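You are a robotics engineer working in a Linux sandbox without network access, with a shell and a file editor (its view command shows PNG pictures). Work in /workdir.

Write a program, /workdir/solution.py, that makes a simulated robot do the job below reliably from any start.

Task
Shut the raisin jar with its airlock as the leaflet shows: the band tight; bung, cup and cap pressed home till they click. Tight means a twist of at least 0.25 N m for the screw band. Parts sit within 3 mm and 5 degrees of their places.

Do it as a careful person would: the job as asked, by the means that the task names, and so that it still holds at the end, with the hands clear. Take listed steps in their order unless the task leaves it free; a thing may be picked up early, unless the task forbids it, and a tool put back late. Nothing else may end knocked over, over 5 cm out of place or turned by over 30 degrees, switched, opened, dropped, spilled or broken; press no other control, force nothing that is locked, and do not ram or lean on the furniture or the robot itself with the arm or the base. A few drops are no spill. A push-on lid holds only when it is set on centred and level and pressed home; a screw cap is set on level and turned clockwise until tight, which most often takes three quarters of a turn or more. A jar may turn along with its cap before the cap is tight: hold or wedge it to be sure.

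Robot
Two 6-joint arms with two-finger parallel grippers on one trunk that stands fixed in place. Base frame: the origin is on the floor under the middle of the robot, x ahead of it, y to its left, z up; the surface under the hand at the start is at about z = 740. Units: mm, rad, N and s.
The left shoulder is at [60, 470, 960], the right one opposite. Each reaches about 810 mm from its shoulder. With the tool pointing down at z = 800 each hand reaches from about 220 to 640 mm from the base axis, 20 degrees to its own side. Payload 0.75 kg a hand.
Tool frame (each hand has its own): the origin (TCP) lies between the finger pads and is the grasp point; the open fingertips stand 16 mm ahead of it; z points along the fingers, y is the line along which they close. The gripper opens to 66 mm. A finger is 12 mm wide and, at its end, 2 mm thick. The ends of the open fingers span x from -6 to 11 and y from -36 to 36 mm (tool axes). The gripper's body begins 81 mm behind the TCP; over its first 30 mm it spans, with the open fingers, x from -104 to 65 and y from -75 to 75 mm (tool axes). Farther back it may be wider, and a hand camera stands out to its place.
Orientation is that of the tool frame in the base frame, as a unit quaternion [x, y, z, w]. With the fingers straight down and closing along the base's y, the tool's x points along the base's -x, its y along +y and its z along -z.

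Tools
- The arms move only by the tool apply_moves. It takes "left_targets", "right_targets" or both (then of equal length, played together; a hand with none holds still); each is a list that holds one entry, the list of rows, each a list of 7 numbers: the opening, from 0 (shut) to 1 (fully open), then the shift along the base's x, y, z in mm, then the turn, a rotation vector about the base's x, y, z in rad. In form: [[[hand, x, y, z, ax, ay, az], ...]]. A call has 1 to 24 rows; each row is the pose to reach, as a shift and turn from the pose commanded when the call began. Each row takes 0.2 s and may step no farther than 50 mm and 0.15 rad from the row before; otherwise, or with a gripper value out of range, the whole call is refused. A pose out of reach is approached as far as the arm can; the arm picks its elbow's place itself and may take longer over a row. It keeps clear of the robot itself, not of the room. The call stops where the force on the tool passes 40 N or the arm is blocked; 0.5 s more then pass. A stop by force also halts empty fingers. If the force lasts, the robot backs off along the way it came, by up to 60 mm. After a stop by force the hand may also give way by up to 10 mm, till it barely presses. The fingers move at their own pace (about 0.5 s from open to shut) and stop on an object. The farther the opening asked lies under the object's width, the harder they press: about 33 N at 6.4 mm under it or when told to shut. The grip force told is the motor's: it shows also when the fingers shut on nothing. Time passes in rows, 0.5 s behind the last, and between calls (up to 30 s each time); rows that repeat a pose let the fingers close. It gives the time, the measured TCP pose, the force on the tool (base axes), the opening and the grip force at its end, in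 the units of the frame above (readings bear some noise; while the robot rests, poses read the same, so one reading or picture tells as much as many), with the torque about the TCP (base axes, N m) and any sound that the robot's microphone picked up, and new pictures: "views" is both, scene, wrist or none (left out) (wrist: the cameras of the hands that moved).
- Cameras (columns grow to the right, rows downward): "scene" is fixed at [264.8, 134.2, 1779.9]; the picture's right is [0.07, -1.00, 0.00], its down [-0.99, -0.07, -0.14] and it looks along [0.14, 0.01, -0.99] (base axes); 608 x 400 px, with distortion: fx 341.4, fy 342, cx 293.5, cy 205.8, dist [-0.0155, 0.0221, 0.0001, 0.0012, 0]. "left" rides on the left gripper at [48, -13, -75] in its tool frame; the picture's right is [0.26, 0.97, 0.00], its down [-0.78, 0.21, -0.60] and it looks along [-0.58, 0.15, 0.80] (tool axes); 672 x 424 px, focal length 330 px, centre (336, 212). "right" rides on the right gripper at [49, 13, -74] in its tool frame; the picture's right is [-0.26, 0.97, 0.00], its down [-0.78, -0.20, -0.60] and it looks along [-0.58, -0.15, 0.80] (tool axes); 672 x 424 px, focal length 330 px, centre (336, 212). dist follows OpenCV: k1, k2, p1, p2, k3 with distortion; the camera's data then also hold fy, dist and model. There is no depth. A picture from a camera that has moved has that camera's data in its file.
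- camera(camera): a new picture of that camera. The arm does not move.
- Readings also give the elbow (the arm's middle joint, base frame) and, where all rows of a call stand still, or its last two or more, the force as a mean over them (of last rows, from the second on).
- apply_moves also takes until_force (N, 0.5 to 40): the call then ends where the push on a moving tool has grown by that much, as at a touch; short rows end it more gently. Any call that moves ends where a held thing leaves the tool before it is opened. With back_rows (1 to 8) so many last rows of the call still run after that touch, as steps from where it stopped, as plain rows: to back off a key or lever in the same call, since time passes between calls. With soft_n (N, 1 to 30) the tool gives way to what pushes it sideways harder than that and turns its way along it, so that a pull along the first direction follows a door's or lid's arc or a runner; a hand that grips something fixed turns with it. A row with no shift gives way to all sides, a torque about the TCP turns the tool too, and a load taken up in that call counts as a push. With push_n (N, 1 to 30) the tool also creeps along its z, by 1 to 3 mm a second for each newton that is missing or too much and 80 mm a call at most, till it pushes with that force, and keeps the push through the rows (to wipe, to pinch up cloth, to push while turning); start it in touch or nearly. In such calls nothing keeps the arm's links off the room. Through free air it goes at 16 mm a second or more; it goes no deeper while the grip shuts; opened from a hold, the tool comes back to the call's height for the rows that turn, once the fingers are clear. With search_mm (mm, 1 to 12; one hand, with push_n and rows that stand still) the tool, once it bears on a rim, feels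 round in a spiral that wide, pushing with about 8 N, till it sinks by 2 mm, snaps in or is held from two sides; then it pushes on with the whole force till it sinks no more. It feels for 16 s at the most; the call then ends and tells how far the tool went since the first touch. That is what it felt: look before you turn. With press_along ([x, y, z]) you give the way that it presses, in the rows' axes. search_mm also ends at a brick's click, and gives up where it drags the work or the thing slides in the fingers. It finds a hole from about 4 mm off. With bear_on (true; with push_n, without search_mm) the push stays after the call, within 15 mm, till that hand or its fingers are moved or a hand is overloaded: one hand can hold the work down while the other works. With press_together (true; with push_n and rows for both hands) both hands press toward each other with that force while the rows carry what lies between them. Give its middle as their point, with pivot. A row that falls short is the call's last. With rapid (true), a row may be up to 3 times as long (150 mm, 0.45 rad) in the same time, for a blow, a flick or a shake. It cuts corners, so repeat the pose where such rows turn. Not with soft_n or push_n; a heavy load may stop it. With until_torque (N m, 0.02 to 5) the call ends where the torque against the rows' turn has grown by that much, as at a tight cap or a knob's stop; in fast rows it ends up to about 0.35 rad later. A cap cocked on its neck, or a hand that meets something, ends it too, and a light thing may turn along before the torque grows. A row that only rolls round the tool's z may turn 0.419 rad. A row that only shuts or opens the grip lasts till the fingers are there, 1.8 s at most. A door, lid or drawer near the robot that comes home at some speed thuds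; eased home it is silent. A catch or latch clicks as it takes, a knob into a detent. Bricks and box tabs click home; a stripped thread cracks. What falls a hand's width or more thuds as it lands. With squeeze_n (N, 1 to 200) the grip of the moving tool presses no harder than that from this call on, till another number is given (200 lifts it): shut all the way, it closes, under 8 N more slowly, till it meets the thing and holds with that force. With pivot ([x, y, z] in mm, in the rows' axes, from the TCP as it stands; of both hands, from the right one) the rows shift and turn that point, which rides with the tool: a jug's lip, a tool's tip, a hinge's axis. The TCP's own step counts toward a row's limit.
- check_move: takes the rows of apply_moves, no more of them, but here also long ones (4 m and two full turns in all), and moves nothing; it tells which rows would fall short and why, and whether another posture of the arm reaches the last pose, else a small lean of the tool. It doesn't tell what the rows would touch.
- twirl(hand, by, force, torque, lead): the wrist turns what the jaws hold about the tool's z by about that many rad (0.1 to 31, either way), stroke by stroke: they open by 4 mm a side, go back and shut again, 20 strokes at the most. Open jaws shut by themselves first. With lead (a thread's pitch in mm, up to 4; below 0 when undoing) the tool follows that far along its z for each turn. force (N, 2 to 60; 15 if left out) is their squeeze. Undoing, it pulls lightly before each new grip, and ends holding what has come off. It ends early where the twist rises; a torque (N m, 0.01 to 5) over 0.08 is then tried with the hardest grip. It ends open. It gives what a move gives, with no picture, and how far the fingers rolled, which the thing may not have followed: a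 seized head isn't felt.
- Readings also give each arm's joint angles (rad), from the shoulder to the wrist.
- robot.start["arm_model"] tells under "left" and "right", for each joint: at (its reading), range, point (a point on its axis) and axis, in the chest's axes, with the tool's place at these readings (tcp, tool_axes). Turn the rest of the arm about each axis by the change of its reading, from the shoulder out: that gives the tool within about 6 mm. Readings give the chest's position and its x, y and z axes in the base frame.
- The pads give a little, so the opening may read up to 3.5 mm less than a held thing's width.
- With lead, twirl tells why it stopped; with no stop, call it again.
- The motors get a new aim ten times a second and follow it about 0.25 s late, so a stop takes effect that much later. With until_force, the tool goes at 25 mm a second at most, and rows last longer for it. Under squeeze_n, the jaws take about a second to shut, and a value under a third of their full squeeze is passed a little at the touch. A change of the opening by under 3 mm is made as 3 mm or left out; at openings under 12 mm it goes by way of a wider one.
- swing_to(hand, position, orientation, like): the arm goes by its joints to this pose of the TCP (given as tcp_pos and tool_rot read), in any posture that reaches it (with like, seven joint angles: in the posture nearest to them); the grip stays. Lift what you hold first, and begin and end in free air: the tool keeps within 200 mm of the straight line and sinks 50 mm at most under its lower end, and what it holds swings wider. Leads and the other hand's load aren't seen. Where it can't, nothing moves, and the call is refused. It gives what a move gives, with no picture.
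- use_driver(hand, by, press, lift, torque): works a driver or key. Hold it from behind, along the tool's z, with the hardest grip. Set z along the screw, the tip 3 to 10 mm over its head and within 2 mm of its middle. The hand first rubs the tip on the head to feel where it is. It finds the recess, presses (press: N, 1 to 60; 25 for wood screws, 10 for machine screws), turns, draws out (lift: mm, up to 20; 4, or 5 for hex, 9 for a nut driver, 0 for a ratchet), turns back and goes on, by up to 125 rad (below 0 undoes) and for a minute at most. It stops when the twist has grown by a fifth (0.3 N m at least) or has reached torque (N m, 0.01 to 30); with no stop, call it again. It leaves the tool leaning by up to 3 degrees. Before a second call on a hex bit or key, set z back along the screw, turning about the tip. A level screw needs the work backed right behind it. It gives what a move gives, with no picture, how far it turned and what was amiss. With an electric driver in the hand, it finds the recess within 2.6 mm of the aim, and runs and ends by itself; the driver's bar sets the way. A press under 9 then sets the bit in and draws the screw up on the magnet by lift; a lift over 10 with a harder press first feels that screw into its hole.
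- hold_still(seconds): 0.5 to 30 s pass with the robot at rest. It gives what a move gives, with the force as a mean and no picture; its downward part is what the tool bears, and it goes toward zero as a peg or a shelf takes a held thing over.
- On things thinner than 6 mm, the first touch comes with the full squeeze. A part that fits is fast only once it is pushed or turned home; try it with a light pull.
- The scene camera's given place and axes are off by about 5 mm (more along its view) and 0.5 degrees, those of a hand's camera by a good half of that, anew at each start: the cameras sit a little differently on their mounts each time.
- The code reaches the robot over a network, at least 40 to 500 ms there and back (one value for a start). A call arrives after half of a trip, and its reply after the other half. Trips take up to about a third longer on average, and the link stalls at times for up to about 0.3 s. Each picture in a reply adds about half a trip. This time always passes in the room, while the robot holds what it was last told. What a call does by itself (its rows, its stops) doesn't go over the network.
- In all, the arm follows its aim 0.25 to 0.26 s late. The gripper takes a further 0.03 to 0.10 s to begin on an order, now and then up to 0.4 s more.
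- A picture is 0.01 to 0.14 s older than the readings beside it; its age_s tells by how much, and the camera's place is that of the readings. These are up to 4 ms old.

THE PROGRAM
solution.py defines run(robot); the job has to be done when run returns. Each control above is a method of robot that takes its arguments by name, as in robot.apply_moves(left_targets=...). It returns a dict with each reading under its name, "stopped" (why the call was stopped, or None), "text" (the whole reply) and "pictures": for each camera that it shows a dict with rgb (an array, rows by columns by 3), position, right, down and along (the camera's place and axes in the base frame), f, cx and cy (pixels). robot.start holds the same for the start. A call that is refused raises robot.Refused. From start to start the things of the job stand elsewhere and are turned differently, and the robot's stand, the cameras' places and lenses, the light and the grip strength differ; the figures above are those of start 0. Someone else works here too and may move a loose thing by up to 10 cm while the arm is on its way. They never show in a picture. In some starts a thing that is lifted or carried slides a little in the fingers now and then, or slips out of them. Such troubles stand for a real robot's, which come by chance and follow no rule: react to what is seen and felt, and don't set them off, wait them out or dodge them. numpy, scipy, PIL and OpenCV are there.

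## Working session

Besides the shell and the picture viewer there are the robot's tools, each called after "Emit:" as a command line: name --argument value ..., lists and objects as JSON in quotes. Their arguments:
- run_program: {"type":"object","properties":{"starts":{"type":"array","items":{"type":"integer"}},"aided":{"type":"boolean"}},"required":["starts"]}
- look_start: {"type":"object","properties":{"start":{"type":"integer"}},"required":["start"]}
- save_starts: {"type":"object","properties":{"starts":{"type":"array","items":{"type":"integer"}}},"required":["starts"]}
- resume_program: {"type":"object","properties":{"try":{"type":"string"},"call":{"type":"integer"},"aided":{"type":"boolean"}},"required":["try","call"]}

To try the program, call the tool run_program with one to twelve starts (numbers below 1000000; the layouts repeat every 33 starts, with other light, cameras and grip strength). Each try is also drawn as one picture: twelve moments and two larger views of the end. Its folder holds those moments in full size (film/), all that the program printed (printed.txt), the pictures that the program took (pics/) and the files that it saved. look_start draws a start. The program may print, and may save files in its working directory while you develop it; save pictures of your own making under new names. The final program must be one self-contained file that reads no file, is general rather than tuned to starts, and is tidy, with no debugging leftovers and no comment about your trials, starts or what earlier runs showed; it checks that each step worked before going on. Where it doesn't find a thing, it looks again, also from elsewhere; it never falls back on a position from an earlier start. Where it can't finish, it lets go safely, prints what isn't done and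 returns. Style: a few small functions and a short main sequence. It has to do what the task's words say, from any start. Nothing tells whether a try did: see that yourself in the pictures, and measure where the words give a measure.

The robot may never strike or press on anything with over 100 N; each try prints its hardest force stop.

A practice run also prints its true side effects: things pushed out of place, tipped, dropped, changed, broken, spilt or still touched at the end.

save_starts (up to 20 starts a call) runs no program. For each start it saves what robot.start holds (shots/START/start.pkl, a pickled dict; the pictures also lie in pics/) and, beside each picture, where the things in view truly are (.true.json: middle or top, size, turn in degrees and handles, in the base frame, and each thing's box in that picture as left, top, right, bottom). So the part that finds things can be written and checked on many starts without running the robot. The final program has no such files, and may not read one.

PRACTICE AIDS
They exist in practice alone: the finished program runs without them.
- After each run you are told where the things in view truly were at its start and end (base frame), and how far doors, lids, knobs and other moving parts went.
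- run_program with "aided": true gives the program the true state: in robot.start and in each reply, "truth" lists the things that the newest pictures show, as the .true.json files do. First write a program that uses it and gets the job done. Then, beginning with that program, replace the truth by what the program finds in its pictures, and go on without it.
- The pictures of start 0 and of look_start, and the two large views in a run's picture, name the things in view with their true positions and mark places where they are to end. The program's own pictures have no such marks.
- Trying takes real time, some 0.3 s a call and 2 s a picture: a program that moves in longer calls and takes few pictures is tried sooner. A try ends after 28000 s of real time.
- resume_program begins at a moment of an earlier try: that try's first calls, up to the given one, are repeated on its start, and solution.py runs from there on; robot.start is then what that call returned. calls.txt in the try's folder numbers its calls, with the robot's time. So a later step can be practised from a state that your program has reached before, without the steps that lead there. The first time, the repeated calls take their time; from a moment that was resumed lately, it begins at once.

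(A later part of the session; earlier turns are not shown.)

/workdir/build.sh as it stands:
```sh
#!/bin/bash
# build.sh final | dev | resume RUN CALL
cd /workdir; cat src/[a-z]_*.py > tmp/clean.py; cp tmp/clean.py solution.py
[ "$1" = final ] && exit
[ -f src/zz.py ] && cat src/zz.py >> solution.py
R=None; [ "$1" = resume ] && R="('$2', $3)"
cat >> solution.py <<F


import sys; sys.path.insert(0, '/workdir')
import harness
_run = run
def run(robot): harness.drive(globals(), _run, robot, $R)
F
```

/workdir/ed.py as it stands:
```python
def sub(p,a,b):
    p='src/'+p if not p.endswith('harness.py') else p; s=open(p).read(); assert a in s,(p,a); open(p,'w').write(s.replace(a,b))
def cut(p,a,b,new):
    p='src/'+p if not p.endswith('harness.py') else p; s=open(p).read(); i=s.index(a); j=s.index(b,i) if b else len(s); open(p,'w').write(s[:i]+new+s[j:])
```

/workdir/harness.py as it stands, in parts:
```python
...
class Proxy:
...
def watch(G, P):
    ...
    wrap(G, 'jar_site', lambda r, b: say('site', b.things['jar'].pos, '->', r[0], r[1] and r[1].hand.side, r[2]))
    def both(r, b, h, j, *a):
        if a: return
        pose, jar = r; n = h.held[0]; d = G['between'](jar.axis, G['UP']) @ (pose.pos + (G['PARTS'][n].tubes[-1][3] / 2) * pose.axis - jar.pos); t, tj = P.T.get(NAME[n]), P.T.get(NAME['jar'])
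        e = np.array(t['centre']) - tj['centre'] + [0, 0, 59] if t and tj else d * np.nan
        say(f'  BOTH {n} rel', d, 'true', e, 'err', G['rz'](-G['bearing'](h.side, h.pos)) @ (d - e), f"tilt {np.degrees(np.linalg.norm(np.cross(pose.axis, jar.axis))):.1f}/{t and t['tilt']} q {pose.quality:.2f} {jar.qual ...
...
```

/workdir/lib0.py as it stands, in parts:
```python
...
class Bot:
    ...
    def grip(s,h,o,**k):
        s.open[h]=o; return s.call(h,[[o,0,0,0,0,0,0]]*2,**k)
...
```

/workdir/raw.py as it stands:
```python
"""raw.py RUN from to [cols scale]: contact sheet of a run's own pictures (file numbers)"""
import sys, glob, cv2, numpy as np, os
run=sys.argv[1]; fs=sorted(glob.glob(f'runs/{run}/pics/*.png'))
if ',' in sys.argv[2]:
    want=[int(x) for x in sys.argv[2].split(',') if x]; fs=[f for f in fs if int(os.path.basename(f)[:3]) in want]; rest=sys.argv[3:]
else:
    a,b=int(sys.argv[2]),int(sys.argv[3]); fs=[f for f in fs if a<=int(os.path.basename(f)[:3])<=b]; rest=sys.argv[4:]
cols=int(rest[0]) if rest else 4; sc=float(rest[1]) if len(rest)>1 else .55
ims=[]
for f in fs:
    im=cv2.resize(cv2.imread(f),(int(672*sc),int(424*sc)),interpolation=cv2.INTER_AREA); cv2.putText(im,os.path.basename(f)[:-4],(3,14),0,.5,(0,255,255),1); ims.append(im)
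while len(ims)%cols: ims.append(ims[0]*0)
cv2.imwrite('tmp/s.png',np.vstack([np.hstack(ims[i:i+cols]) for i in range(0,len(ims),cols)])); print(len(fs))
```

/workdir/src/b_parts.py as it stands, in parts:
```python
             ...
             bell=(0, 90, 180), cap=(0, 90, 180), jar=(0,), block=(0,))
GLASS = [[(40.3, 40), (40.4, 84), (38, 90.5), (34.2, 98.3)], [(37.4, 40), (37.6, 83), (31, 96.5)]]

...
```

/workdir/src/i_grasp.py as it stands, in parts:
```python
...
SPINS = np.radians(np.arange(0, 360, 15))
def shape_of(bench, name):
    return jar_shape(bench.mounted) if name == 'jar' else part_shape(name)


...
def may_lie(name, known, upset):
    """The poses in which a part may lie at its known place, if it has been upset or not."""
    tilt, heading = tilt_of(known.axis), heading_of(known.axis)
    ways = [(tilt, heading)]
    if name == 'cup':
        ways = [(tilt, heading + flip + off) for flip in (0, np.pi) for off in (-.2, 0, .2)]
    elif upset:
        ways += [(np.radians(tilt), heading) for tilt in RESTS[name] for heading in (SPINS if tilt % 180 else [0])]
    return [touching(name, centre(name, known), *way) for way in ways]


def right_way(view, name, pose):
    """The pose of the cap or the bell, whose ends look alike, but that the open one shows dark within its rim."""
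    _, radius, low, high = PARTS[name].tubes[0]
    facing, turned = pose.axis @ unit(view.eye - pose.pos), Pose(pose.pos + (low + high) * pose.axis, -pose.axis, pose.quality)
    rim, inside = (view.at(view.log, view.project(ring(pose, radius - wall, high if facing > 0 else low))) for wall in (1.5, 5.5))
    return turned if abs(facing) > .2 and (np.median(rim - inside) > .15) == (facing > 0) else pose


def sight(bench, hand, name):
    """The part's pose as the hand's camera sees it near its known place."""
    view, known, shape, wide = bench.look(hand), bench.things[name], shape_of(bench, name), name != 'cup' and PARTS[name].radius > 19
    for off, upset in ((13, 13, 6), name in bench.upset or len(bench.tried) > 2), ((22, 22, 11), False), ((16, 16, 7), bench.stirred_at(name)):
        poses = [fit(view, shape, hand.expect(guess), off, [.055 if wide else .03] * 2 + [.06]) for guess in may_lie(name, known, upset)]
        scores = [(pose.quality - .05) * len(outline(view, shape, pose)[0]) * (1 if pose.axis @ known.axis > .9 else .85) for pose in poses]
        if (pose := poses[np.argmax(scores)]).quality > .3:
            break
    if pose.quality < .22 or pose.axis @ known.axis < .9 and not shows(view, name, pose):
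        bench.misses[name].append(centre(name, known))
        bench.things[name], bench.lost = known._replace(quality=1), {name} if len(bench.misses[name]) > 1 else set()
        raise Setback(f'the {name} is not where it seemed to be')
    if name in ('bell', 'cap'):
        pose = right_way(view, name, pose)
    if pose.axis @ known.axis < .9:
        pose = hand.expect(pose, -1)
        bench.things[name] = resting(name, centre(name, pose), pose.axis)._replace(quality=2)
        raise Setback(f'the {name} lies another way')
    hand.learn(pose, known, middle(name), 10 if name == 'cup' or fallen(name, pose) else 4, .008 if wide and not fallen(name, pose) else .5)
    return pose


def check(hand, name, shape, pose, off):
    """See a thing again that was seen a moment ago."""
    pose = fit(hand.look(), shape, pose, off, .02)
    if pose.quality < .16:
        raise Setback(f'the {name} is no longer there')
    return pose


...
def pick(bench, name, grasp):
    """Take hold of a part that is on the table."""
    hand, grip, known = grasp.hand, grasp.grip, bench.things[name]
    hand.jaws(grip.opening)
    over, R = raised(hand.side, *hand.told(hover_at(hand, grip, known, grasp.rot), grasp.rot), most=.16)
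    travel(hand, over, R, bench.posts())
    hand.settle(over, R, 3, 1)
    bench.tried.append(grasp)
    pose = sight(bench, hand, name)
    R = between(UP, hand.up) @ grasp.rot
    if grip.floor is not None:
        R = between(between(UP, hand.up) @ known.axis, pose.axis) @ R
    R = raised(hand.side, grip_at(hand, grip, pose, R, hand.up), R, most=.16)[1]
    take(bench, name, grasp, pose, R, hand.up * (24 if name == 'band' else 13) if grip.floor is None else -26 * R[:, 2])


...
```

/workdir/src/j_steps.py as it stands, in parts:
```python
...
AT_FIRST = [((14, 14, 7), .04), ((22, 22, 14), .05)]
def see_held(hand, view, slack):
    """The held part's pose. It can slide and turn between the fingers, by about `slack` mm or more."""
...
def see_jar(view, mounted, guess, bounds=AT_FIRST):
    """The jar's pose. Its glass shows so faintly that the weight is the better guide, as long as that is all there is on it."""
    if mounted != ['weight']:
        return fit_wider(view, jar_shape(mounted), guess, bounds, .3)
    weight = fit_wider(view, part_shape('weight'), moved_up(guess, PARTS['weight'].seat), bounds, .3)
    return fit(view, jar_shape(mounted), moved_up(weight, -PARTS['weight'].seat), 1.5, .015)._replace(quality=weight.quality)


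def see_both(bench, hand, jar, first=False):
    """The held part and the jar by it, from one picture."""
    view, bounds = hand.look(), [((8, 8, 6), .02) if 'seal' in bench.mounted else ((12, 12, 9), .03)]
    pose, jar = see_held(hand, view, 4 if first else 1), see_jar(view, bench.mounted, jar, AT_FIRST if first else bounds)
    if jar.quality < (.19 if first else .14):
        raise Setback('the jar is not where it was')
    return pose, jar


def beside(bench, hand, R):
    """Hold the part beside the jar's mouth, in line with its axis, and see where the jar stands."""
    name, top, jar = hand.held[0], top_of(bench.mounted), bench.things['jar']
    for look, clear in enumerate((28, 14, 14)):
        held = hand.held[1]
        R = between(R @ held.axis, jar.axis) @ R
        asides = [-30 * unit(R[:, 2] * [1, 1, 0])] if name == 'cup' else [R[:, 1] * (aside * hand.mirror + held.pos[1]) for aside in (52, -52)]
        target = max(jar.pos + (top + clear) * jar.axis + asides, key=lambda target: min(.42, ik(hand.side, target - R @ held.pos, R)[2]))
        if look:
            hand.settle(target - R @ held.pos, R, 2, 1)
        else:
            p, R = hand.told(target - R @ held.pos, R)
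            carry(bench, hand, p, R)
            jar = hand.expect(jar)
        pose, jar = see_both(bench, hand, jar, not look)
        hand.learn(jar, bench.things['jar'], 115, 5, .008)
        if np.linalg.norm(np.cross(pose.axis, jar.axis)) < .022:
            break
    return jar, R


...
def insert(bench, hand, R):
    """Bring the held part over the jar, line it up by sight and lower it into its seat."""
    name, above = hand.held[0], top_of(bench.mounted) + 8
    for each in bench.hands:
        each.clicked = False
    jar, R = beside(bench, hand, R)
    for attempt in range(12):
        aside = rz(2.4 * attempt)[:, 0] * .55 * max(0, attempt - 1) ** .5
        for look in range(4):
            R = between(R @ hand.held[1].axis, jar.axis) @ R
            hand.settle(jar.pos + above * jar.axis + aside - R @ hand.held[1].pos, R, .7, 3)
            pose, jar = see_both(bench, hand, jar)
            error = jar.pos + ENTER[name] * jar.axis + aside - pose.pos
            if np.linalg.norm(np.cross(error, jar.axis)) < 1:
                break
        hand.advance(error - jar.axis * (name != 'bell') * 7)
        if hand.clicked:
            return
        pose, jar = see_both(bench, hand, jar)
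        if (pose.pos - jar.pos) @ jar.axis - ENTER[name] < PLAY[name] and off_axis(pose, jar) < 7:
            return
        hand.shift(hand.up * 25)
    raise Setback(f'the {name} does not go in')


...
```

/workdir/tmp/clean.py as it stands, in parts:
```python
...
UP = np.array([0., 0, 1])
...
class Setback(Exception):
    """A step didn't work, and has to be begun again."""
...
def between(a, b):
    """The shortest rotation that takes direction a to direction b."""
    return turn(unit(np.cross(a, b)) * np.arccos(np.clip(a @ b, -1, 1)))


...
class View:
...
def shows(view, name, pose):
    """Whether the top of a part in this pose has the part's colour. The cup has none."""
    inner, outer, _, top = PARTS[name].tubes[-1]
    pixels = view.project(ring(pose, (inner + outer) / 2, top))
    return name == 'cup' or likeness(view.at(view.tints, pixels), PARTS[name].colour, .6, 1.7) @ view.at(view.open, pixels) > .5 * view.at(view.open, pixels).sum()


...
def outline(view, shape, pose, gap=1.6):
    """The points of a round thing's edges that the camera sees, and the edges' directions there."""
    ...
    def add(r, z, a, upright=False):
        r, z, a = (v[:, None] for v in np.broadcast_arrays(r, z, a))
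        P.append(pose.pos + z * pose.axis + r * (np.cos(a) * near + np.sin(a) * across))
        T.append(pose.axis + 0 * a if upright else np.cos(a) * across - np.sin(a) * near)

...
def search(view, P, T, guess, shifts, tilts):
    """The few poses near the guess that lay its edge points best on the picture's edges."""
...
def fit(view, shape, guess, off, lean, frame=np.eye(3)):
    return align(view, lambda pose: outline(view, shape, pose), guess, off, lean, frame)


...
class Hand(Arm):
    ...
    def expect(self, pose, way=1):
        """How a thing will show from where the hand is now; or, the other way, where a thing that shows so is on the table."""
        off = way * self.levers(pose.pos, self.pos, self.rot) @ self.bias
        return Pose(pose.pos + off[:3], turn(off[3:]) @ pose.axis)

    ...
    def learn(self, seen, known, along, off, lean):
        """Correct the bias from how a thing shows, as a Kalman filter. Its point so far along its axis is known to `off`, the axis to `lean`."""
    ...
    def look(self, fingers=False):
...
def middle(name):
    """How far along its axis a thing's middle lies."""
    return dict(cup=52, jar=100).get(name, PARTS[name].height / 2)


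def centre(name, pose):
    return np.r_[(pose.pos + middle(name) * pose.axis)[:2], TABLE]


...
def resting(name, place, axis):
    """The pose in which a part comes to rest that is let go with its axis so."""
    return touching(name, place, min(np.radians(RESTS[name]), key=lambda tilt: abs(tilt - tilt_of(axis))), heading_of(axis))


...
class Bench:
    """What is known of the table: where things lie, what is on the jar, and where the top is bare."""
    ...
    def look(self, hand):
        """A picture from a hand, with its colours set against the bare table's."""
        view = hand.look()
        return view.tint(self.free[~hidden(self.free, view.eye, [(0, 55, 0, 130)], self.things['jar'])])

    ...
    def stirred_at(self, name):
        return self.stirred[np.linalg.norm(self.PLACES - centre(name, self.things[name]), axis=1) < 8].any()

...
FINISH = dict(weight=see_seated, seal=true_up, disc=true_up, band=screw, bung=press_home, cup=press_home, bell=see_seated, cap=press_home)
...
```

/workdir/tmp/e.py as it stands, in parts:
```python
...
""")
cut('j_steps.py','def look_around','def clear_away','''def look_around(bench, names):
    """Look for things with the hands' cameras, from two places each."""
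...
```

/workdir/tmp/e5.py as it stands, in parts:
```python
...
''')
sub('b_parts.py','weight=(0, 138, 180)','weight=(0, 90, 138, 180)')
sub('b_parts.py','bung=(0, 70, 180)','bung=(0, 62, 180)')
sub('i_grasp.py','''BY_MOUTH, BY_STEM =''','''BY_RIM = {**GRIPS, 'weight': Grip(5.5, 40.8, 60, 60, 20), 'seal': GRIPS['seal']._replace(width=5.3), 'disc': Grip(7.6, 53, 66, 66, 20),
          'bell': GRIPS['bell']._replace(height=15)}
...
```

View /workdir/tmp/s.png

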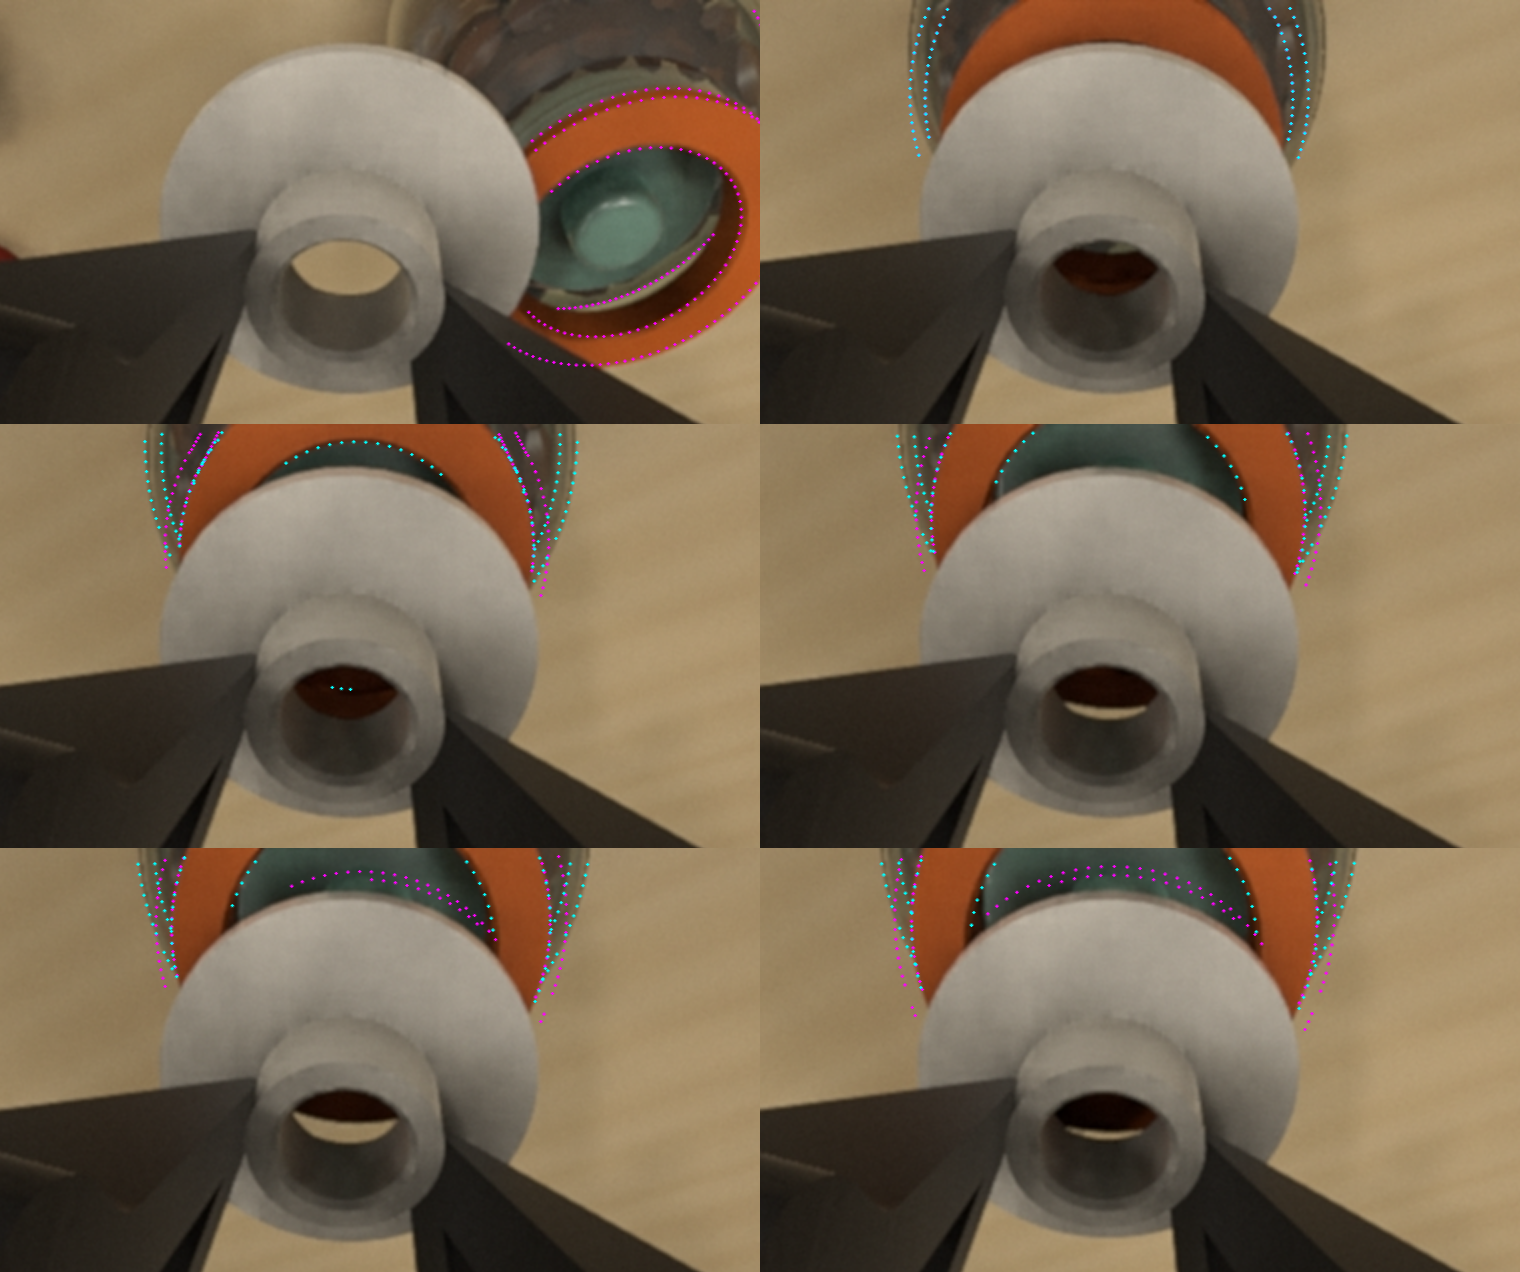

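```bash
cd /workdir && cat > tmp/e1.py <<'E'
import sys; sys.path.insert(0,'/workdir')
from ed import *
sub('i_grasp.py','''    """The poses in which a part may lie at its known place, if it has been upset or not."""''','''    """The poses in which a part may lie at its known place. If it has been upset, a flat one may also lean on another."""''')
sub('i_grasp.py','''for heading in (SPINS if tilt % 180 else [0])]
''','''for heading in (SPINS if tilt % 180 else [0])]
        ways += [(tilt, heading) for tilt, every in ((.18, 4), (.37, 2)) for heading in SPINS[::every] if name in FLAT]
''')
cut('i_grasp.py','def sight(bench','def check(hand','''def sight(bench, hand, name):
    """The part's pose as the hand's camera sees it near its known place."""
    view, known, shape = bench.look(hand), bench.things[name], shape_of(bench, name)
    for off, upset in ((13, 13, 6), name in bench.upset or len(bench.tried) > 2), ((22, 22, 11), False), ((16, 16, 7), bench.stirred_at(name)):
        guesses = may_lie(name, known, upset)
        poses = [fit(view, shape, hand.expect(guess), off, [.055 if name in FLAT else .03] * 2 + [.06]) for guess in guesses]
        odds = [1 if guess.axis @ known.axis > (.9 if name == 'cup' else .99) else .85 for guess in guesses]
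        pose = poses[np.argmax([(pose.quality - .05) * len(outline(view, shape, pose)[0]) for pose in poses] * np.array(odds))]
        if pose.quality > .3:
            break
    if pose.quality < .22 or pose.axis @ known.axis < .9 and not shows(view, name, pose):
        bench.misses[name].append(centre(name, known))
        bench.things[name], bench.lost = known._replace(quality=1), {name} if len(bench.misses[name]) > 1 else set()
        raise Setback(f'the {name} is not where it seemed to be')
    if name in ('bell', 'cap'):
        pose = right_way(view, name, pose)
    true = hand.expect(pose, -1)
    if (lies := resting(name, centre(name, true), true.axis)).axis @ known.axis < .9:
        bench.things[name] = lies._replace(quality=2)
        raise Setback(f'the {name} lies another way')
    stands = true.axis[2] > .985 and name not in bench.upset
    hand.learn(pose, known, middle(name), 4 if stands else 10, .008 if stands and name in FLAT else .5)
    return pose


''')
sub('i_grasp.py','''    R = between(UP, hand.up) @ grasp.rot
    if grip.floor is not None:
        R = between(between(UP, hand.up) @ known.axis, pose.axis) @ R
''','''    level = between(UP, hand.up)
    axis = pose.axis if grip.floor is not None or pose.axis @ hand.up < .985 else hand.up
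    R = between(level @ known.axis, axis) @ level @ grasp.rot
''')
sub('i_grasp.py',"R, hand.up * (24 if name == 'band' else 13) if grip.floor","R, axis * (24 if name == 'band' else 13) if grip.floor")
sub('b_parts.py',"GLASS = [","FLAT = 'weight', 'seal', 'disc', 'band', 'cap', 'block', 'jar'\nGLASS = [")
cut('j_steps.py','def see_both(','def beside(','''def see_both(bench, hand, *guesses, first=False):
    """The held part and the jar by it, from one picture."""
    view, bounds = hand.look(), [((8, 8, 6), .02) if 'seal' in bench.mounted else ((12, 12, 9), .03)]
    pose = see_held(hand, view, 4 if first else 1)
    jar = max((see_jar(view, bench.mounted, guess, AT_FIRST if first else bounds) for guess in guesses), key=lambda jar: jar.quality)
    if jar.quality < (.19 if first else .14):
        raise Setback('the jar is not where it was')
    return pose, jar


''')
sub('j_steps.py',"see_both(bench, hand, jar, not look)","see_both(bench, hand, jar, first=not look)")
sub('j_steps.py',"""    jar, R = beside(bench, hand, R)
""","""    jar, R = beside(bench, hand, R)
    unhidden = jar
""")
sub('j_steps.py',"""            pose, jar = see_both(bench, hand, jar)
            error""","""            pose, jar = see_both(bench, hand, jar, unhidden)
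            error""")
sub('j_steps.py',"""        pose, jar = see_both(bench, hand, jar)
        if (pose.pos""","""        pose, jar = see_both(bench, hand, jar, unhidden)
        if (pose.pos""")
E
cat ed.py; python3 tmp/e1.py && diff -r old/src_047 src
```

```text
def sub(p,a,b):
    p='src/'+p if not p.endswith('harness.py') else p; s=open(p).read(); assert a in s,(p,a); open(p,'w').write(s.replace(a,b))
def cut(p,a,b,new):
    p='src/'+p if not p.endswith('harness.py') else p; s=open(p).read(); i=s.index(a); j=s.index(b,i) if b else len(s); open(p,'w').write(s[:i]+new+s[j:])
diff -r old/src_047/b_parts.py src/b_parts.py
18a19
> FLAT = 'weight', 'seal', 'disc', 'band', 'cap', 'block', 'jar'
diff -r old/src_047/i_grasp.py src/i_grasp.py
108c108
<     """The poses in which a part may lie at its known place, if it has been upset or not."""
---
>     """The poses in which a part may lie at its known place. If it has been upset, a flat one may also lean on another."""
114a115
>         ways += [(tilt, heading) for tilt, every in ((.18, 4), (.37, 2)) for heading in SPINS[::every] if name in FLAT]
128c129
<     view, known, shape, wide = bench.look(hand), bench.things[name], shape_of(bench, name), name != 'cup' and PARTS[name].radius > 19
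---
>     view, known, shape = bench.look(hand), bench.things[name], shape_of(bench, name)
130,132c131,135
<         poses = [fit(view, shape, hand.expect(guess), off, [.055 if wide else .03] * 2 + [.06]) for guess in may_lie(name, known, upset)]
<         scores = [(pose.quality - .05) * len(outline(view, shape, pose)[0]) * (1 if pose.axis @ known.axis > .9 else .85) for pose in poses]
<         if (pose := poses[np.argmax(scores)]).quality > .3:
---
>         guesses = may_lie(name, known, upset)
>         poses = [fit(view, shape, hand.expect(guess), off, [.055 if name in FLAT else .03] * 2 + [.06]) for guess in guesses]
>         odds = [1 if guess.axis @ known.axis > (.9 if name == 'cup' else .99) else .85 for guess in guesses]
>         pose = poses[np.argmax([(pose.quality - .05) * len(outline(view, shape, pose)[0]) for pose in poses] * np.array(odds))]
>         if pose.quality > .3:
140,142c143,145
<     if pose.axis @ known.axis < .9:
<         pose = hand.expect(pose, -1)
<         bench.things[name] = resting(name, centre(name, pose), pose.axis)._replace(quality=2)
---
>     true = hand.expect(pose, -1)
>     if (lies := resting(name, centre(name, true), true.axis)).axis @ known.axis < .9:
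>         bench.things[name] = lies._replace(quality=2)
144c147,148
<     hand.learn(pose, known, middle(name), 10 if name == 'cup' or fallen(name, pose) else 4, .008 if wide and not fallen(name, pose) else .5)
---
>     stands = true.axis[2] > .985 and name not in bench.upset
>     hand.learn(pose, known, middle(name), 4 if stands else 10, .008 if stands and name in FLAT else .5)
198,200c202,204
<     R = between(UP, hand.up) @ grasp.rot
<     if grip.floor is not None:
<         R = between(between(UP, hand.up) @ known.axis, pose.axis) @ R
---
>     level = between(UP, hand.up)
>     axis = pose.axis if grip.floor is not None or pose.axis @ hand.up < .985 else hand.up
>     R = between(level @ known.axis, axis) @ level @ grasp.rot
202c206
<     take(bench, name, grasp, pose, R, hand.up * (24 if name == 'band' else 13) if grip.floor is None else -26 * R[:, 2])
---
>     take(bench, name, grasp, pose, R, axis * (24 if name == 'band' else 13) if grip.floor is None else -26 * R[:, 2])
diff -r old/src_047/j_steps.py src/j_steps.py
68c68
< def see_both(bench, hand, jar, first=False):
---
> def see_both(bench, hand, *guesses, first=False):
71c71,72
<     pose, jar = see_held(hand, view, 4 if first else 1), see_jar(view, bench.mounted, jar, AT_FIRST if first else bounds)
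---
>     pose = see_held(hand, view, 4 if first else 1)
>     jar = max((see_jar(view, bench.mounted, guess, AT_FIRST if first else bounds) for guess in guesses), key=lambda jar: jar.quality)
91c92
<         pose, jar = see_both(bench, hand, jar, not look)
---
>         pose, jar = see_both(bench, hand, jar, first=not look)
107a109
>     unhidden = jar
113c115
<             pose, jar = see_both(bench, hand, jar)
---
>             pose, jar = see_both(bench, hand, jar, unhidden)
120c122
<         pose, jar = see_both(bench, hand, jar)
---
>         pose, jar = see_both(bench, hand, jar, unhidden)
```

```bash
cd /workdir && cat > src/zz.py <<'E'


_init = Bench.__init__
def _i(s, robot): _init(s, robot); s.upset.add('weight')
Bench.__init__ = _i
for _n in list(FINISH)[3:]: del FINISH[_n]
E
cat tmp/back 2>/dev/null; ./build.sh dev; sed -n 136,143p runs/048_start1019/calls.txt
```

```text
136 230.9 s swing_to
137 231.1 s camera
138 234.8 s apply_moves
139 240.3 s apply_moves
140 242.0 s apply_moves
141 243.9 s apply_moves
142 244.0 s camera
143 279.6 s apply_moves
```

Emit:
resume_program --try "048_start1019" --call 141 --aided true

```text
start 1019: the program ran to its end; ended at 366 s after 52 calls; force stops 0; side effects: yeast weight is still touched; yeast weight does not stay where it was left; picture: runs/049_start1019/film.png
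truly, at the start (base frame, mm): raisin jar middle [573.0, -29.0, 799.0], turned 174.0 degrees; stoneware weight middle [514.0, 100.0, 752.0], turned 162.0 degrees; jar seal middle [378.0, 48.0, 745.0], turned 16.0 degrees; lid disc middle [505.0, -200.0, 750.0], turned -34.0 degrees; airlock bell middle [433.0, 173.0, 755.0], turned -60.0 degrees; screw band middle [386.0, -115.0, 750.0], turned 25.0 degrees; bored bung middle [348.0, 160.0, 749.0], turned 144.0 degrees; airlock cup middle [473.0, -46.0, 756.0], turned -104.0 degrees; vent cap middle [407.0, -213.0, 746.0], turned -165.0 degrees; dried starter pack middle [385.0, 275.0, 748.0], turned -4.0 degrees; salt pack middle [495.0, 275.0, 748.0], turned 5.0 degrees; brown mailer right inner wall middle [451.0, 379.0, 741.0], turned to -0.0 degrees (shut 90.0, open 0.0); malt tin middle [595.0, 280.0, 748.0], turned -90.0 degrees; brown mailer right wall top middle [451.0, 412.0, 741.0], turned to -0.0 degrees (shut 90.0, open 0.0); brown mailer right front ear middle [370.0, 458.0, 741.0], turned to -0.0 degrees (shut 90.0, open 0.0); brown mailer right outer wall middle [451.0, 446.0, 741.0], turned to -0.0 degrees (shut 90.0, open 0.0)
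truly, at the end (base frame, mm): raisin jar middle [364.0, -67.0, 799.0], turned 171.0 degrees; stoneware weight middle [314.0, -95.0, 901.0], turned 107.0 degrees; jar seal middle [372.0, 56.0, 745.0], turned 8.0 degrees; lid disc middle [505.0, -200.0, 750.0], turned -34.0 degrees; airlock bell middle [433.0, 173.0, 755.0], turned -60.0 degrees; screw band middle [332.0, -197.0, 750.0], turned 35.0 degrees; bored bung middle [348.0, 160.0, 749.0], turned 144.0 degrees; airlock cup middle [617.0, 138.0, 756.0], turned -117.0 degrees; vent cap middle [407.0, -213.0, 746.0], turned -165.0 degrees; airlock block middle [590.0, -170.0, 750.0], turned -90.0 degrees; mill deck middle [540.0, -593.0, 758.0], turned -90.0 degrees; dried starter pack middle [385.0, 275.0, 748.0], turned -4.0 degrees; notched side panel middle [664.0, -602.0, 783.0], turned -90.0 degrees; salt pack middle [495.0, 275.0, 748.0], turned 5.0 degrees
truly, parts that move: brown mailer right inner wall turns from 90 (shut) to 0 (open) degrees: -0 at the start, -0 to -0 on the way, -0 at the end; brown mailer right wall top turns from 90 (shut) to 0 (open) degrees: -0 at the start, -0 to -0 on the way, -0 at the end; brown mailer right front ear turns from 90 (shut) to 0 (open) degrees: -0 at the start, -0 to -0 on the way, -0 at the end; brown mailer right outer wall turns from 90 (shut) to 0 (open) degrees: -0 at the start, -0 to -0 on the way, -0 at the end; brown mailer front wall turns from 90 (shut) to 0 (open) degrees: 0 at the start, 0 to 0 on the way, 0 at the end; brown mailer left front ear turns from 90 (shut) to 0 (open) degrees: -0 at the start, -0 to -0 on the way, -0 at the end; brown mailer left outer wall turns from 90 (shut) to 0 (open) degrees: -0 at the start, -0 to -0 on the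 way, -0 at the end; brown mailer right back ear turns from 90 (shut) to 0 (open) degrees: 0 at the start, 0 to 0 on the way, 0 at the end
^^^^^^^^^^^^^
  File "/workdir/harness.py", line 52, in g
    r = f(*a, **k)
  File "solution.py", line 1196, in insert
    jar, R = beside(bench, hand, R)
             ~~~~~~^^^^^^^^^^^^^^^^
  File "/workdir/harness.py", line 52, in g
    r = f(*a, **k)
  File "solution.py", line 1180, in beside
    pose, jar = see_both(bench, hand, jar, first=not look)
                ~~~~~~~~^^^^^^^^^^^^^^^^^^^^^^^^^^^^^^^^^^
  File "/workdir/harness.py", line 53, in g
    if after: after(r, *a, **k)
              ~~~~~^^^^^^^^^^^^
TypeError: watch.<locals>.both() got an unexpected keyword argument 'first'
```

```bash
cd /workdir && python3 - <<'E'
from ed import *
sub('harness.py',"""    def both(r, b, h, j, *a):
        if a: return""","""    def both(r, b, h, j, *a, **k):
        if k: return""")
E
grep -v "^\[[0-9]*\]   fit\|settle" runs/049_start1019/out.txt | cut -c1-220 | head -30; grep "fit weight" runs/049_start1019/out.txt | sort -t q -k2 | tail -4 | cut -c1-200
```

```text
[0] PRELOAD []
[2] calibrate left True [-0.8 -2.5  0.6]
[4] calibrate right True [-3.7  1.3  1.5]
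[5] survey jar:0.52(15) weight:0.48(15) seal:0.15(10) disc:0.87(15) band:0.89(13) bung:0.54(15) cup:0.64(27) bell:0.27(11) cap:0.96(13) block:0.67(13) <jar 364,-67 z740-858 yaw171 tilt0>
[5] LOOK_AROUND
[30] survey jar:0.51(14) weight:0.42(11) seal:0.16(10) disc:0.87(15) band:0.89(13) bung:0.54(15) cup:0.65(27) bell:0.27(15) cap:0.96(13) block:0.66(13) <jar 364,-67 z740-858 yaw171 tilt0>
[30] site [350. -69. 740.] -> [350. -69. 740.] None []
[31] survey jar:0.53(14) weight:0.41(14) seal:0.16(10) disc:0.88(15) band:0.89(13) bung:0.54(15) cup:0.65(27) bell:0.28(11) cap:0.95(13) block:0.67(13) <jar 364,-67 z740-858 yaw171 tilt0>
[31] PICK weight 16 left q [-0.91, 0.92, 1.3, 0.06, 0.64, -0.16] tilt 16 yz 0 skew 0
[36]   LEARN sight post [ 5.8  1.6  1.6 22.3 -1.5] bias [ 0.2 -0.1 -0.2  0.5 -0.3 -0. ] [5.8 1.6 0.6]
[42]   ADV reach_for by [ -5.6   1.3 -12.7] left 0.0 at [418.9  55.8 773.4]
[44]   jaws/shut_on t359.0 [417.2  56.6 774.3] aim [420.7  52.  781.8] F [-4.4, 4.8, 2.9] T [0.01, -0.04, 0.01] w14.4 q5 -0.10 {'squeeze_n': 20}  
[44]   held [ 8.   0.  29.1] [-16.3  -0.  -54.9] 14.4
[44] INSERT
[44] BESIDE
[48] Traceback (most recent call last):
  File "/workdir/harness.py", line 108, in drive
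    try: main(P)
         ~~~~^^^
  File "solution.py", line 1465, in run
    while undone and persist(work_on, bench, undone[0]):
                     ~~~~~~~^^^^^^^^^^^^^^^^^^^^^^^^^^^
  File "solution.py", line 1452, in persist
    if step(bench, *names):
       ~~~~^^^^^^^^^^^^^^^
  File "solution.py", line 1440, in work_on
    mount(bench, name)
    ~~~~~^^^^^^^^^^^^^
  File "solution.py", line 1254, in mount
    put_on(bench, way[0].hand, way[1])
[38]   fit weight r4 [406.1  53.1 746.7] d [-0.7  0.   0.5] ax [21.8 -1.2] q0.40 <weight 409,53 z736-781 yaw120 tilt23>
[36]   fit weight r13 [406.8  53.1 746.2] d [15.9  2.1 -0.8] ax [21.6 -1.1] q0.42 <weight 409,53 z736-781 yaw120 tilt23>
[40]   fit weight r4 [406.2  53.1 746.3] d [ 0.1  0.  -0.3] ax [21.8 -1.3] q0.42 <weight 409,53 z736-781 yaw120 tilt23>
[48]   fit weight r4.0 [315.7 -96.  889.3] d [ 1.2 -1.3  0.2] ax [-1.4  1.5] q0.43 <weight 314,-95 z887-916 yaw107 tilt6>
```

Emit:
resume_program --try "048_start1019" --call 141 --aided true

```text
start 1019: the program ran to its end; ended at 658 s after 210 calls; force stops 0; side effects: none; picture: runs/050_start1019/film.png
truly, at the start (base frame, mm): raisin jar middle [573.0, -29.0, 799.0], turned 174.0 degrees; stoneware weight middle [514.0, 100.0, 752.0], turned 162.0 degrees; jar seal middle [378.0, 48.0, 745.0], turned 16.0 degrees; lid disc middle [505.0, -200.0, 750.0], turned -34.0 degrees; airlock bell middle [433.0, 173.0, 755.0], turned -60.0 degrees; screw band middle [386.0, -115.0, 750.0], turned 25.0 degrees; bored bung middle [348.0, 160.0, 749.0], turned 144.0 degrees; airlock cup middle [473.0, -46.0, 756.0], turned -104.0 degrees; vent cap middle [407.0, -213.0, 746.0], turned -165.0 degrees; dried starter pack middle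 [385.0, 275.0, 748.0], turned -4.0 degrees; salt pack middle [495.0, 275.0, 748.0], turned 5.0 degrees; brown mailer right inner wall middle [451.0, 379.0, 741.0], turned to -0.0 degrees (shut 90.0, open 0.0); malt tin middle [595.0, 280.0, 748.0], turned -90.0 degrees; brown mailer right wall top middle [451.0, 412.0, 741.0], turned to -0.0 degrees (shut 90.0, open 0.0); brown mailer right front ear middle [370.0, 458.0, 741.0], turned to -0.0 degrees (shut 90.0, open 0.0); brown mailer right outer wall middle [451.0, 446.0, 741.0], turned to -0.0 degrees (shut 90.0, open 0.0)
truly, at the end (base frame, mm): raisin jar middle [364.0, -67.0, 799.0], turned 171.0 degrees; stoneware weight middle [365.0, -67.0, 844.0], turned 108.0 degrees; jar seal middle [364.0, -67.0, 857.0], turned 10.0 degrees; lid disc middle [364.0, -67.0, 866.0], turned 5.0 degrees; airlock bell middle [433.0, 173.0, 755.0], turned -60.0 degrees; screw band middle [332.0, -197.0, 750.0], turned 35.0 degrees; bored bung middle [348.0, 160.0, 749.0], turned 144.0 degrees; airlock cup middle [617.0, 138.0, 756.0], turned -117.0 degrees; vent cap middle [407.0, -213.0, 746.0], turned -165.0 degrees; brown mailer front wall middle [369.0, 570.0, 741.0], turned to 0.0 degrees (shut 90.0, open 0.0); brown mailer right front ear middle [370.0, 458.0, 741.0], turned to -0.0 degrees (shut 90.0, open 0.0); brown mailer left front ear middle [370.0, 682.0, 741.0], turned to -0.0 degrees (shut 90.0, open 0.0); brown mailer middle [451.0, 570.0, 741.0], turned -90.0 degrees; brown mailer right outer wall middle [451.0, 446.0, 741.0], turned to -0.0 degrees (shut 90.0, open 0.0); brown mailer right wall top middle [451.0, 412.0, 741.0], turned to -0.0 degrees (shut 90.0, open 0.0); mill deck middle [540.0, -593.0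, 758.0], turned -90.0 degrees
truly, parts that move: brown mailer right inner wall turns from 90 (shut) to 0 (open) degrees: -0 at the start, -0 to -0 on the way, -0 at the end; brown mailer right wall top turns from 90 (shut) to 0 (open) degrees: -0 at the start, -0 to -0 on the way, -0 at the end; brown mailer right front ear turns from 90 (shut) to 0 (open) degrees: -0 at the start, -0 to -0 on the way, -0 at the end; brown mailer right outer wall turns from 90 (shut) to 0 (open) degrees: -0 at the start, -0 to -0 on the way, -0 at the end; brown mailer front wall turns from 90 (shut) to 0 (open) degrees: 0 at the start, 0 to 0 on the way, 0 at the end; brown mailer left front ear turns from 90 (shut) to 0 (open) degrees: -0 at the start, -0 to -0 on the way, -0 at the end; brown mailer left outer wall turns from 90 (shut) to 0 (open) degrees: -0 at the start, -0 to -0 on the way, -0 at the end; brown mailer right back ear turns from 90 (shut) to 0 (open) degrees: 0 at the start, 0 to 0 on the way, 0 at the end
```

```bash
cd /workdir && rm src/zz.py && ./build.sh final && cp -r src old/src_050 && for s in 1016 1017 1018 1020 1022 1024 1025 1026 1027 1028; do echo -n "$s: "; ls runs/048_start$s/pics/*.png | xargs -n1 basename | sed 's/.png//' | python3 -c "
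import sys
out=[];n=0
for l in sys.stdin:
    k,c=l.strip().split('_')
    if c=='scene':
        out.append(f'{n} |{k}'); n=0
    else: n+=1
print(' '.join(out),n)"; done
```

```text
1016: 2 |000 2 |005 0 |006 3 |034 0 |035 7 |080 1 |090 10 |140 8 |192 8 |226 4 |254 7 |295 18 |424 9 |463 3 |484 5 |519 8 |563 3 |586 3 |611 6 |642 1 |650 7 |682 3
1017: 2 |000 2 |006 0 |007 3 |038 3 |065 0 |066 6 |103 1 |113 6 |143 5 |173 8 |212 4 |241 3 |270 23 |379 12 |472 8 |508 3 |530 7 |569 3 |591 6 |618 1 |626 3 |652 8 |684 3
1018: 2 |000 2 |006 0 |007 3 |043 3 |075 0 |076 8 |117 1 |127 7 |165 5 |195 9 |235 5 |265 7 |307 28 |478 16 |538 3 |561 11 |608 14 |671 11 |718 12 |771 16 |827 9 |861 15 |919 4
1020: 2 |000 2 |005 0 |006 4 |038 4 |069 0 |070 7 |113 1 |125 6 |154 5 |187 10 |230 5 |262 16 |335 24 |501 10 |543 3 |567 9 |615 3 |639 8 |674 1 |684 14 |744 4
1022: 2 |000 2 |006 0 |007 3 |033 0 |034 9 |092 1 |102 7 |136 10 |179 5 |209 9 |247 4 |275 8 |316 20 |439 10 |479 3 |501 7 |541 3 |562 9 |605 1 |613 3 |642 8 |682 3
1024: 2 |000 2 |006 0 |007 4 |041 0 |042 7 |083 1 |093 8 |130 5 |161 7 |193 4 |221 8 |263 15 |374 9 |411 3 |433 3 |462 9 |508 3 |529 3 |554 9 |593 1 |601 9 |638 3
1025: 2 |000 2 |005 0 |006 3 |033 0 |034 3 |056 7 |097 1 |107 9 |152 10 |198 5 |227 9 |272 4 |300 9 |346 14 |444 7 |480 3 |502 5 |538 9 |586 3 |607 3 |634 7 |667 1 |675 4 |704 1 |713 4 |740 6 |773 3
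1026: 2 |000 2 |006 0 |007 0 |008 8 |057 1 |067 9 |113 5 |148 1 |159 10 |206 4 |234 9 |282 28 |471 7 |508 3 |529 1 |538 20 |624 3 |646 4 |678 7 |711 1 |719 3 |746 6 |775 4
1027: 2 |000 2 |006 8 |037 3 |071 0 |072 9 |120 1 |129 8 |166 5 |196 8 |233 5 |263 19 |361 20 |478 9 |515 3 |537 15 |600 3 |621 8 |659 1 |667 4 |696 8 |732 3
1028: 2 |000 2 |006 0 |007 4 |039 0 |040 9 |097 1 |107 10 |150 5 |181 8 |215 5 |245 25 |380 25 |535 23 |626 4 |649 16 |714 11 |760 12 |813 16 |872 1 |880 9 |918 3
```

```bash
cd /workdir && python3 raw.py 048_start1028 246 379 6 .33 && cp tmp/s.png tmp/s1.png && python3 raw.py 048_start1028 536 871 10 .2
```

```text
25
87
```

View /workdir/tmp/s1.png

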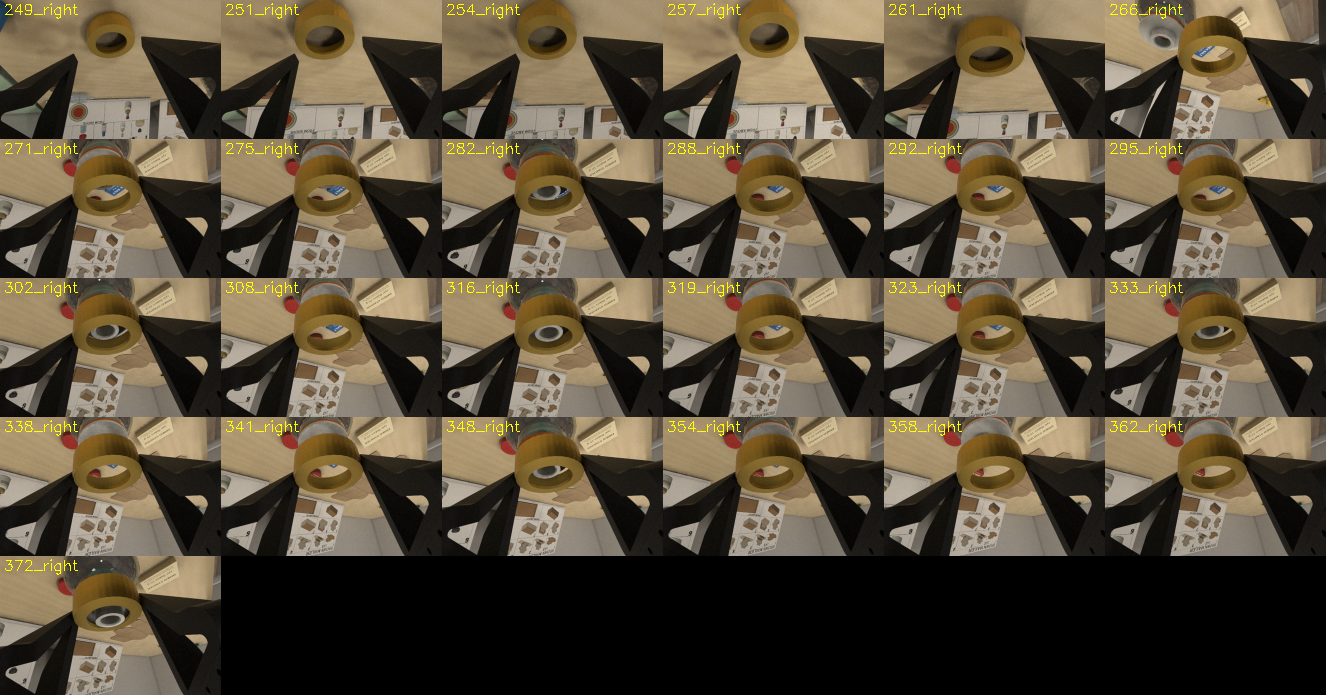

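View /workdir/tmp/s.png

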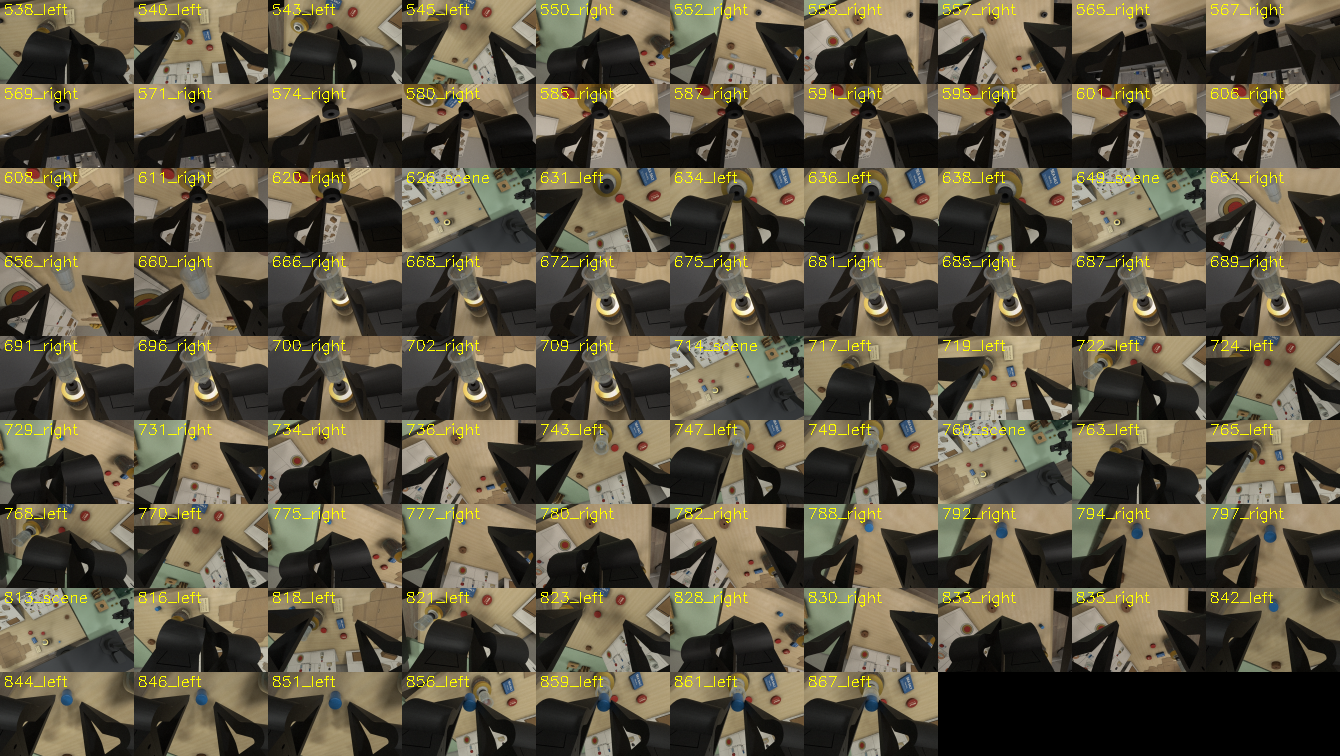

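```bash
cd /workdir && cat > tmp/st2.py <<'E'
import glob,re,collections,numpy as np
T=collections.defaultdict(list)
for f in sorted(glob.glob('runs/0[34]*/out.txt')):
    if f<'runs/034': continue
    name=None;cur=None
    for l in open(f):
        m=re.search(r'PICK (\w+)',l)
        if m: name=m[1]
        m=re.search(r'held \[.*?\] \[\s*(\S+)',l)
        if m: lean=float(m[1])
        if l.rstrip().endswith('INSERT'): cur=[0,0]
        if cur is not None:
            if 'ADV insert' in l: cur[0]+=1
            if 'BOTH' in l: cur[1]+=1
            if 'LET_GO' in l or 'SETBACK' in l:
                T[name,int(np.round(lean/8))*8].append((cur[0],'S' if 'SETBACK' in l else '',f[5:-8], l.strip()[-40:])); cur=None
for k in sorted(T):
    v=T[k]; print(k,len(v),'tries',dict(sorted(collections.Counter(a for a,s,*_ in v if not s).items())),'setbacks',[(a,r,w[-25:]) for a,s,r,w in v if s])
E
python3 tmp/st2.py
```

```text
('band', -32) 10 tries {1: 8, 2: 1} setbacks [(0, '042_start72', 'e jar is not where it was')]
('band', -24) 5 tries {1: 3, 2: 1, 5: 1} setbacks []
('band', -16) 5 tries {1: 5} setbacks []
('band', -8) 1 tries {5: 1} setbacks []
('band', 0) 12 tries {1: 9, 2: 1, 3: 1, 8: 1} setbacks []
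('band', 16) 2 tries {1: 1, 5: 1} setbacks []
('bell', -16) 4 tries {1: 4} setbacks []
('bell', -8) 1 tries {1: 1} setbacks []
('bell', 0) 17 tries {1: 17} setbacks []
('bell', 8) 2 tries {1: 2} setbacks []
('bell', 24) 4 tries {1: 4} setbacks []
('bung', -32) 2 tries {1: 1, 2: 1} setbacks []
('bung', -24) 1 tries {1: 1} setbacks []
('bung', -16) 3 tries {1: 3} setbacks []
('bung', -8) 10 tries {1: 9, 5: 1} setbacks []
('bung', 0) 18 tries {1: 18} setbacks []
('cap', -16) 3 tries {1: 2, 2: 1} setbacks []
('cap', -8) 3 tries {1: 3} setbacks []
('cap', 0) 12 tries {1: 12} setbacks []
('cap', 8) 2 tries {1: 1, 3: 1} setbacks []
('cap', 16) 1 tries {6: 1} setbacks []
('cap', 24) 6 tries {1: 5} setbacks [(0, '042_start239', 'e jar is not where it was')]
('cup', 32) 3 tries {1: 1} setbacks [(0, '042_start72', 'e jar is not where it was'), (0, '042_start72', 'e jar is not where it was')]
('cup', 48) 3 tries {2: 1} setbacks [(0, '042_start72', 'e jar is not where it was'), (0, '042_start72', 'e jar is not where it was')]
('cup', 56) 28 tries {1: 24, 2: 1, 4: 1, 5: 1} setbacks [(0, '035_start89', ' held thing left the tool')]
('disc', -32) 2 tries {1: 2} setbacks []
('disc', -24) 6 tries {1: 6} setbacks []
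('disc', -16) 5 tries {1: 5} setbacks []
('disc', -8) 10 tries {1: 10} setbacks []
('disc', 0) 11 tries {1: 11} setbacks []
('seal', -32) 5 tries {1: 5} setbacks []
('seal', -24) 8 tries {1: 8} setbacks []
('seal', -16) 4 tries {1: 3, 2: 1} setbacks []
('seal', 0) 21 tries {1: 21} setbacks []
('weight', -32) 2 tries {1: 2} setbacks []
('weight', -24) 9 tries {1: 7} setbacks [(0, '035_start64', ' held thing left the tool'), (0, '041_start31', 'e jar is not where it was')]
('weight', -16) 14 tries {1: 14} setbacks []
('weight', -8) 4 tries {1: 4} setbacks []
('weight', 0) 8 tries {1: 8} setbacks []
```

```bash
cd /workdir && ./build.sh final && tail -12 solution.py && md5sum solution.py && cp solution.py old/solution_051.py
```

```text
                break
    return False


def run(robot):
    bench, undone = Bench(robot), list(FINISH)
    persist(get_ready, bench)
    while undone and persist(work_on, bench, undone[0]):
        undone.pop(0)
    persist(clear_away, bench)
    if undone:
        print('Not done:', ', '.join(undone))
fb620e23afa20a106eaf713b3894ed6f  solution.py
```

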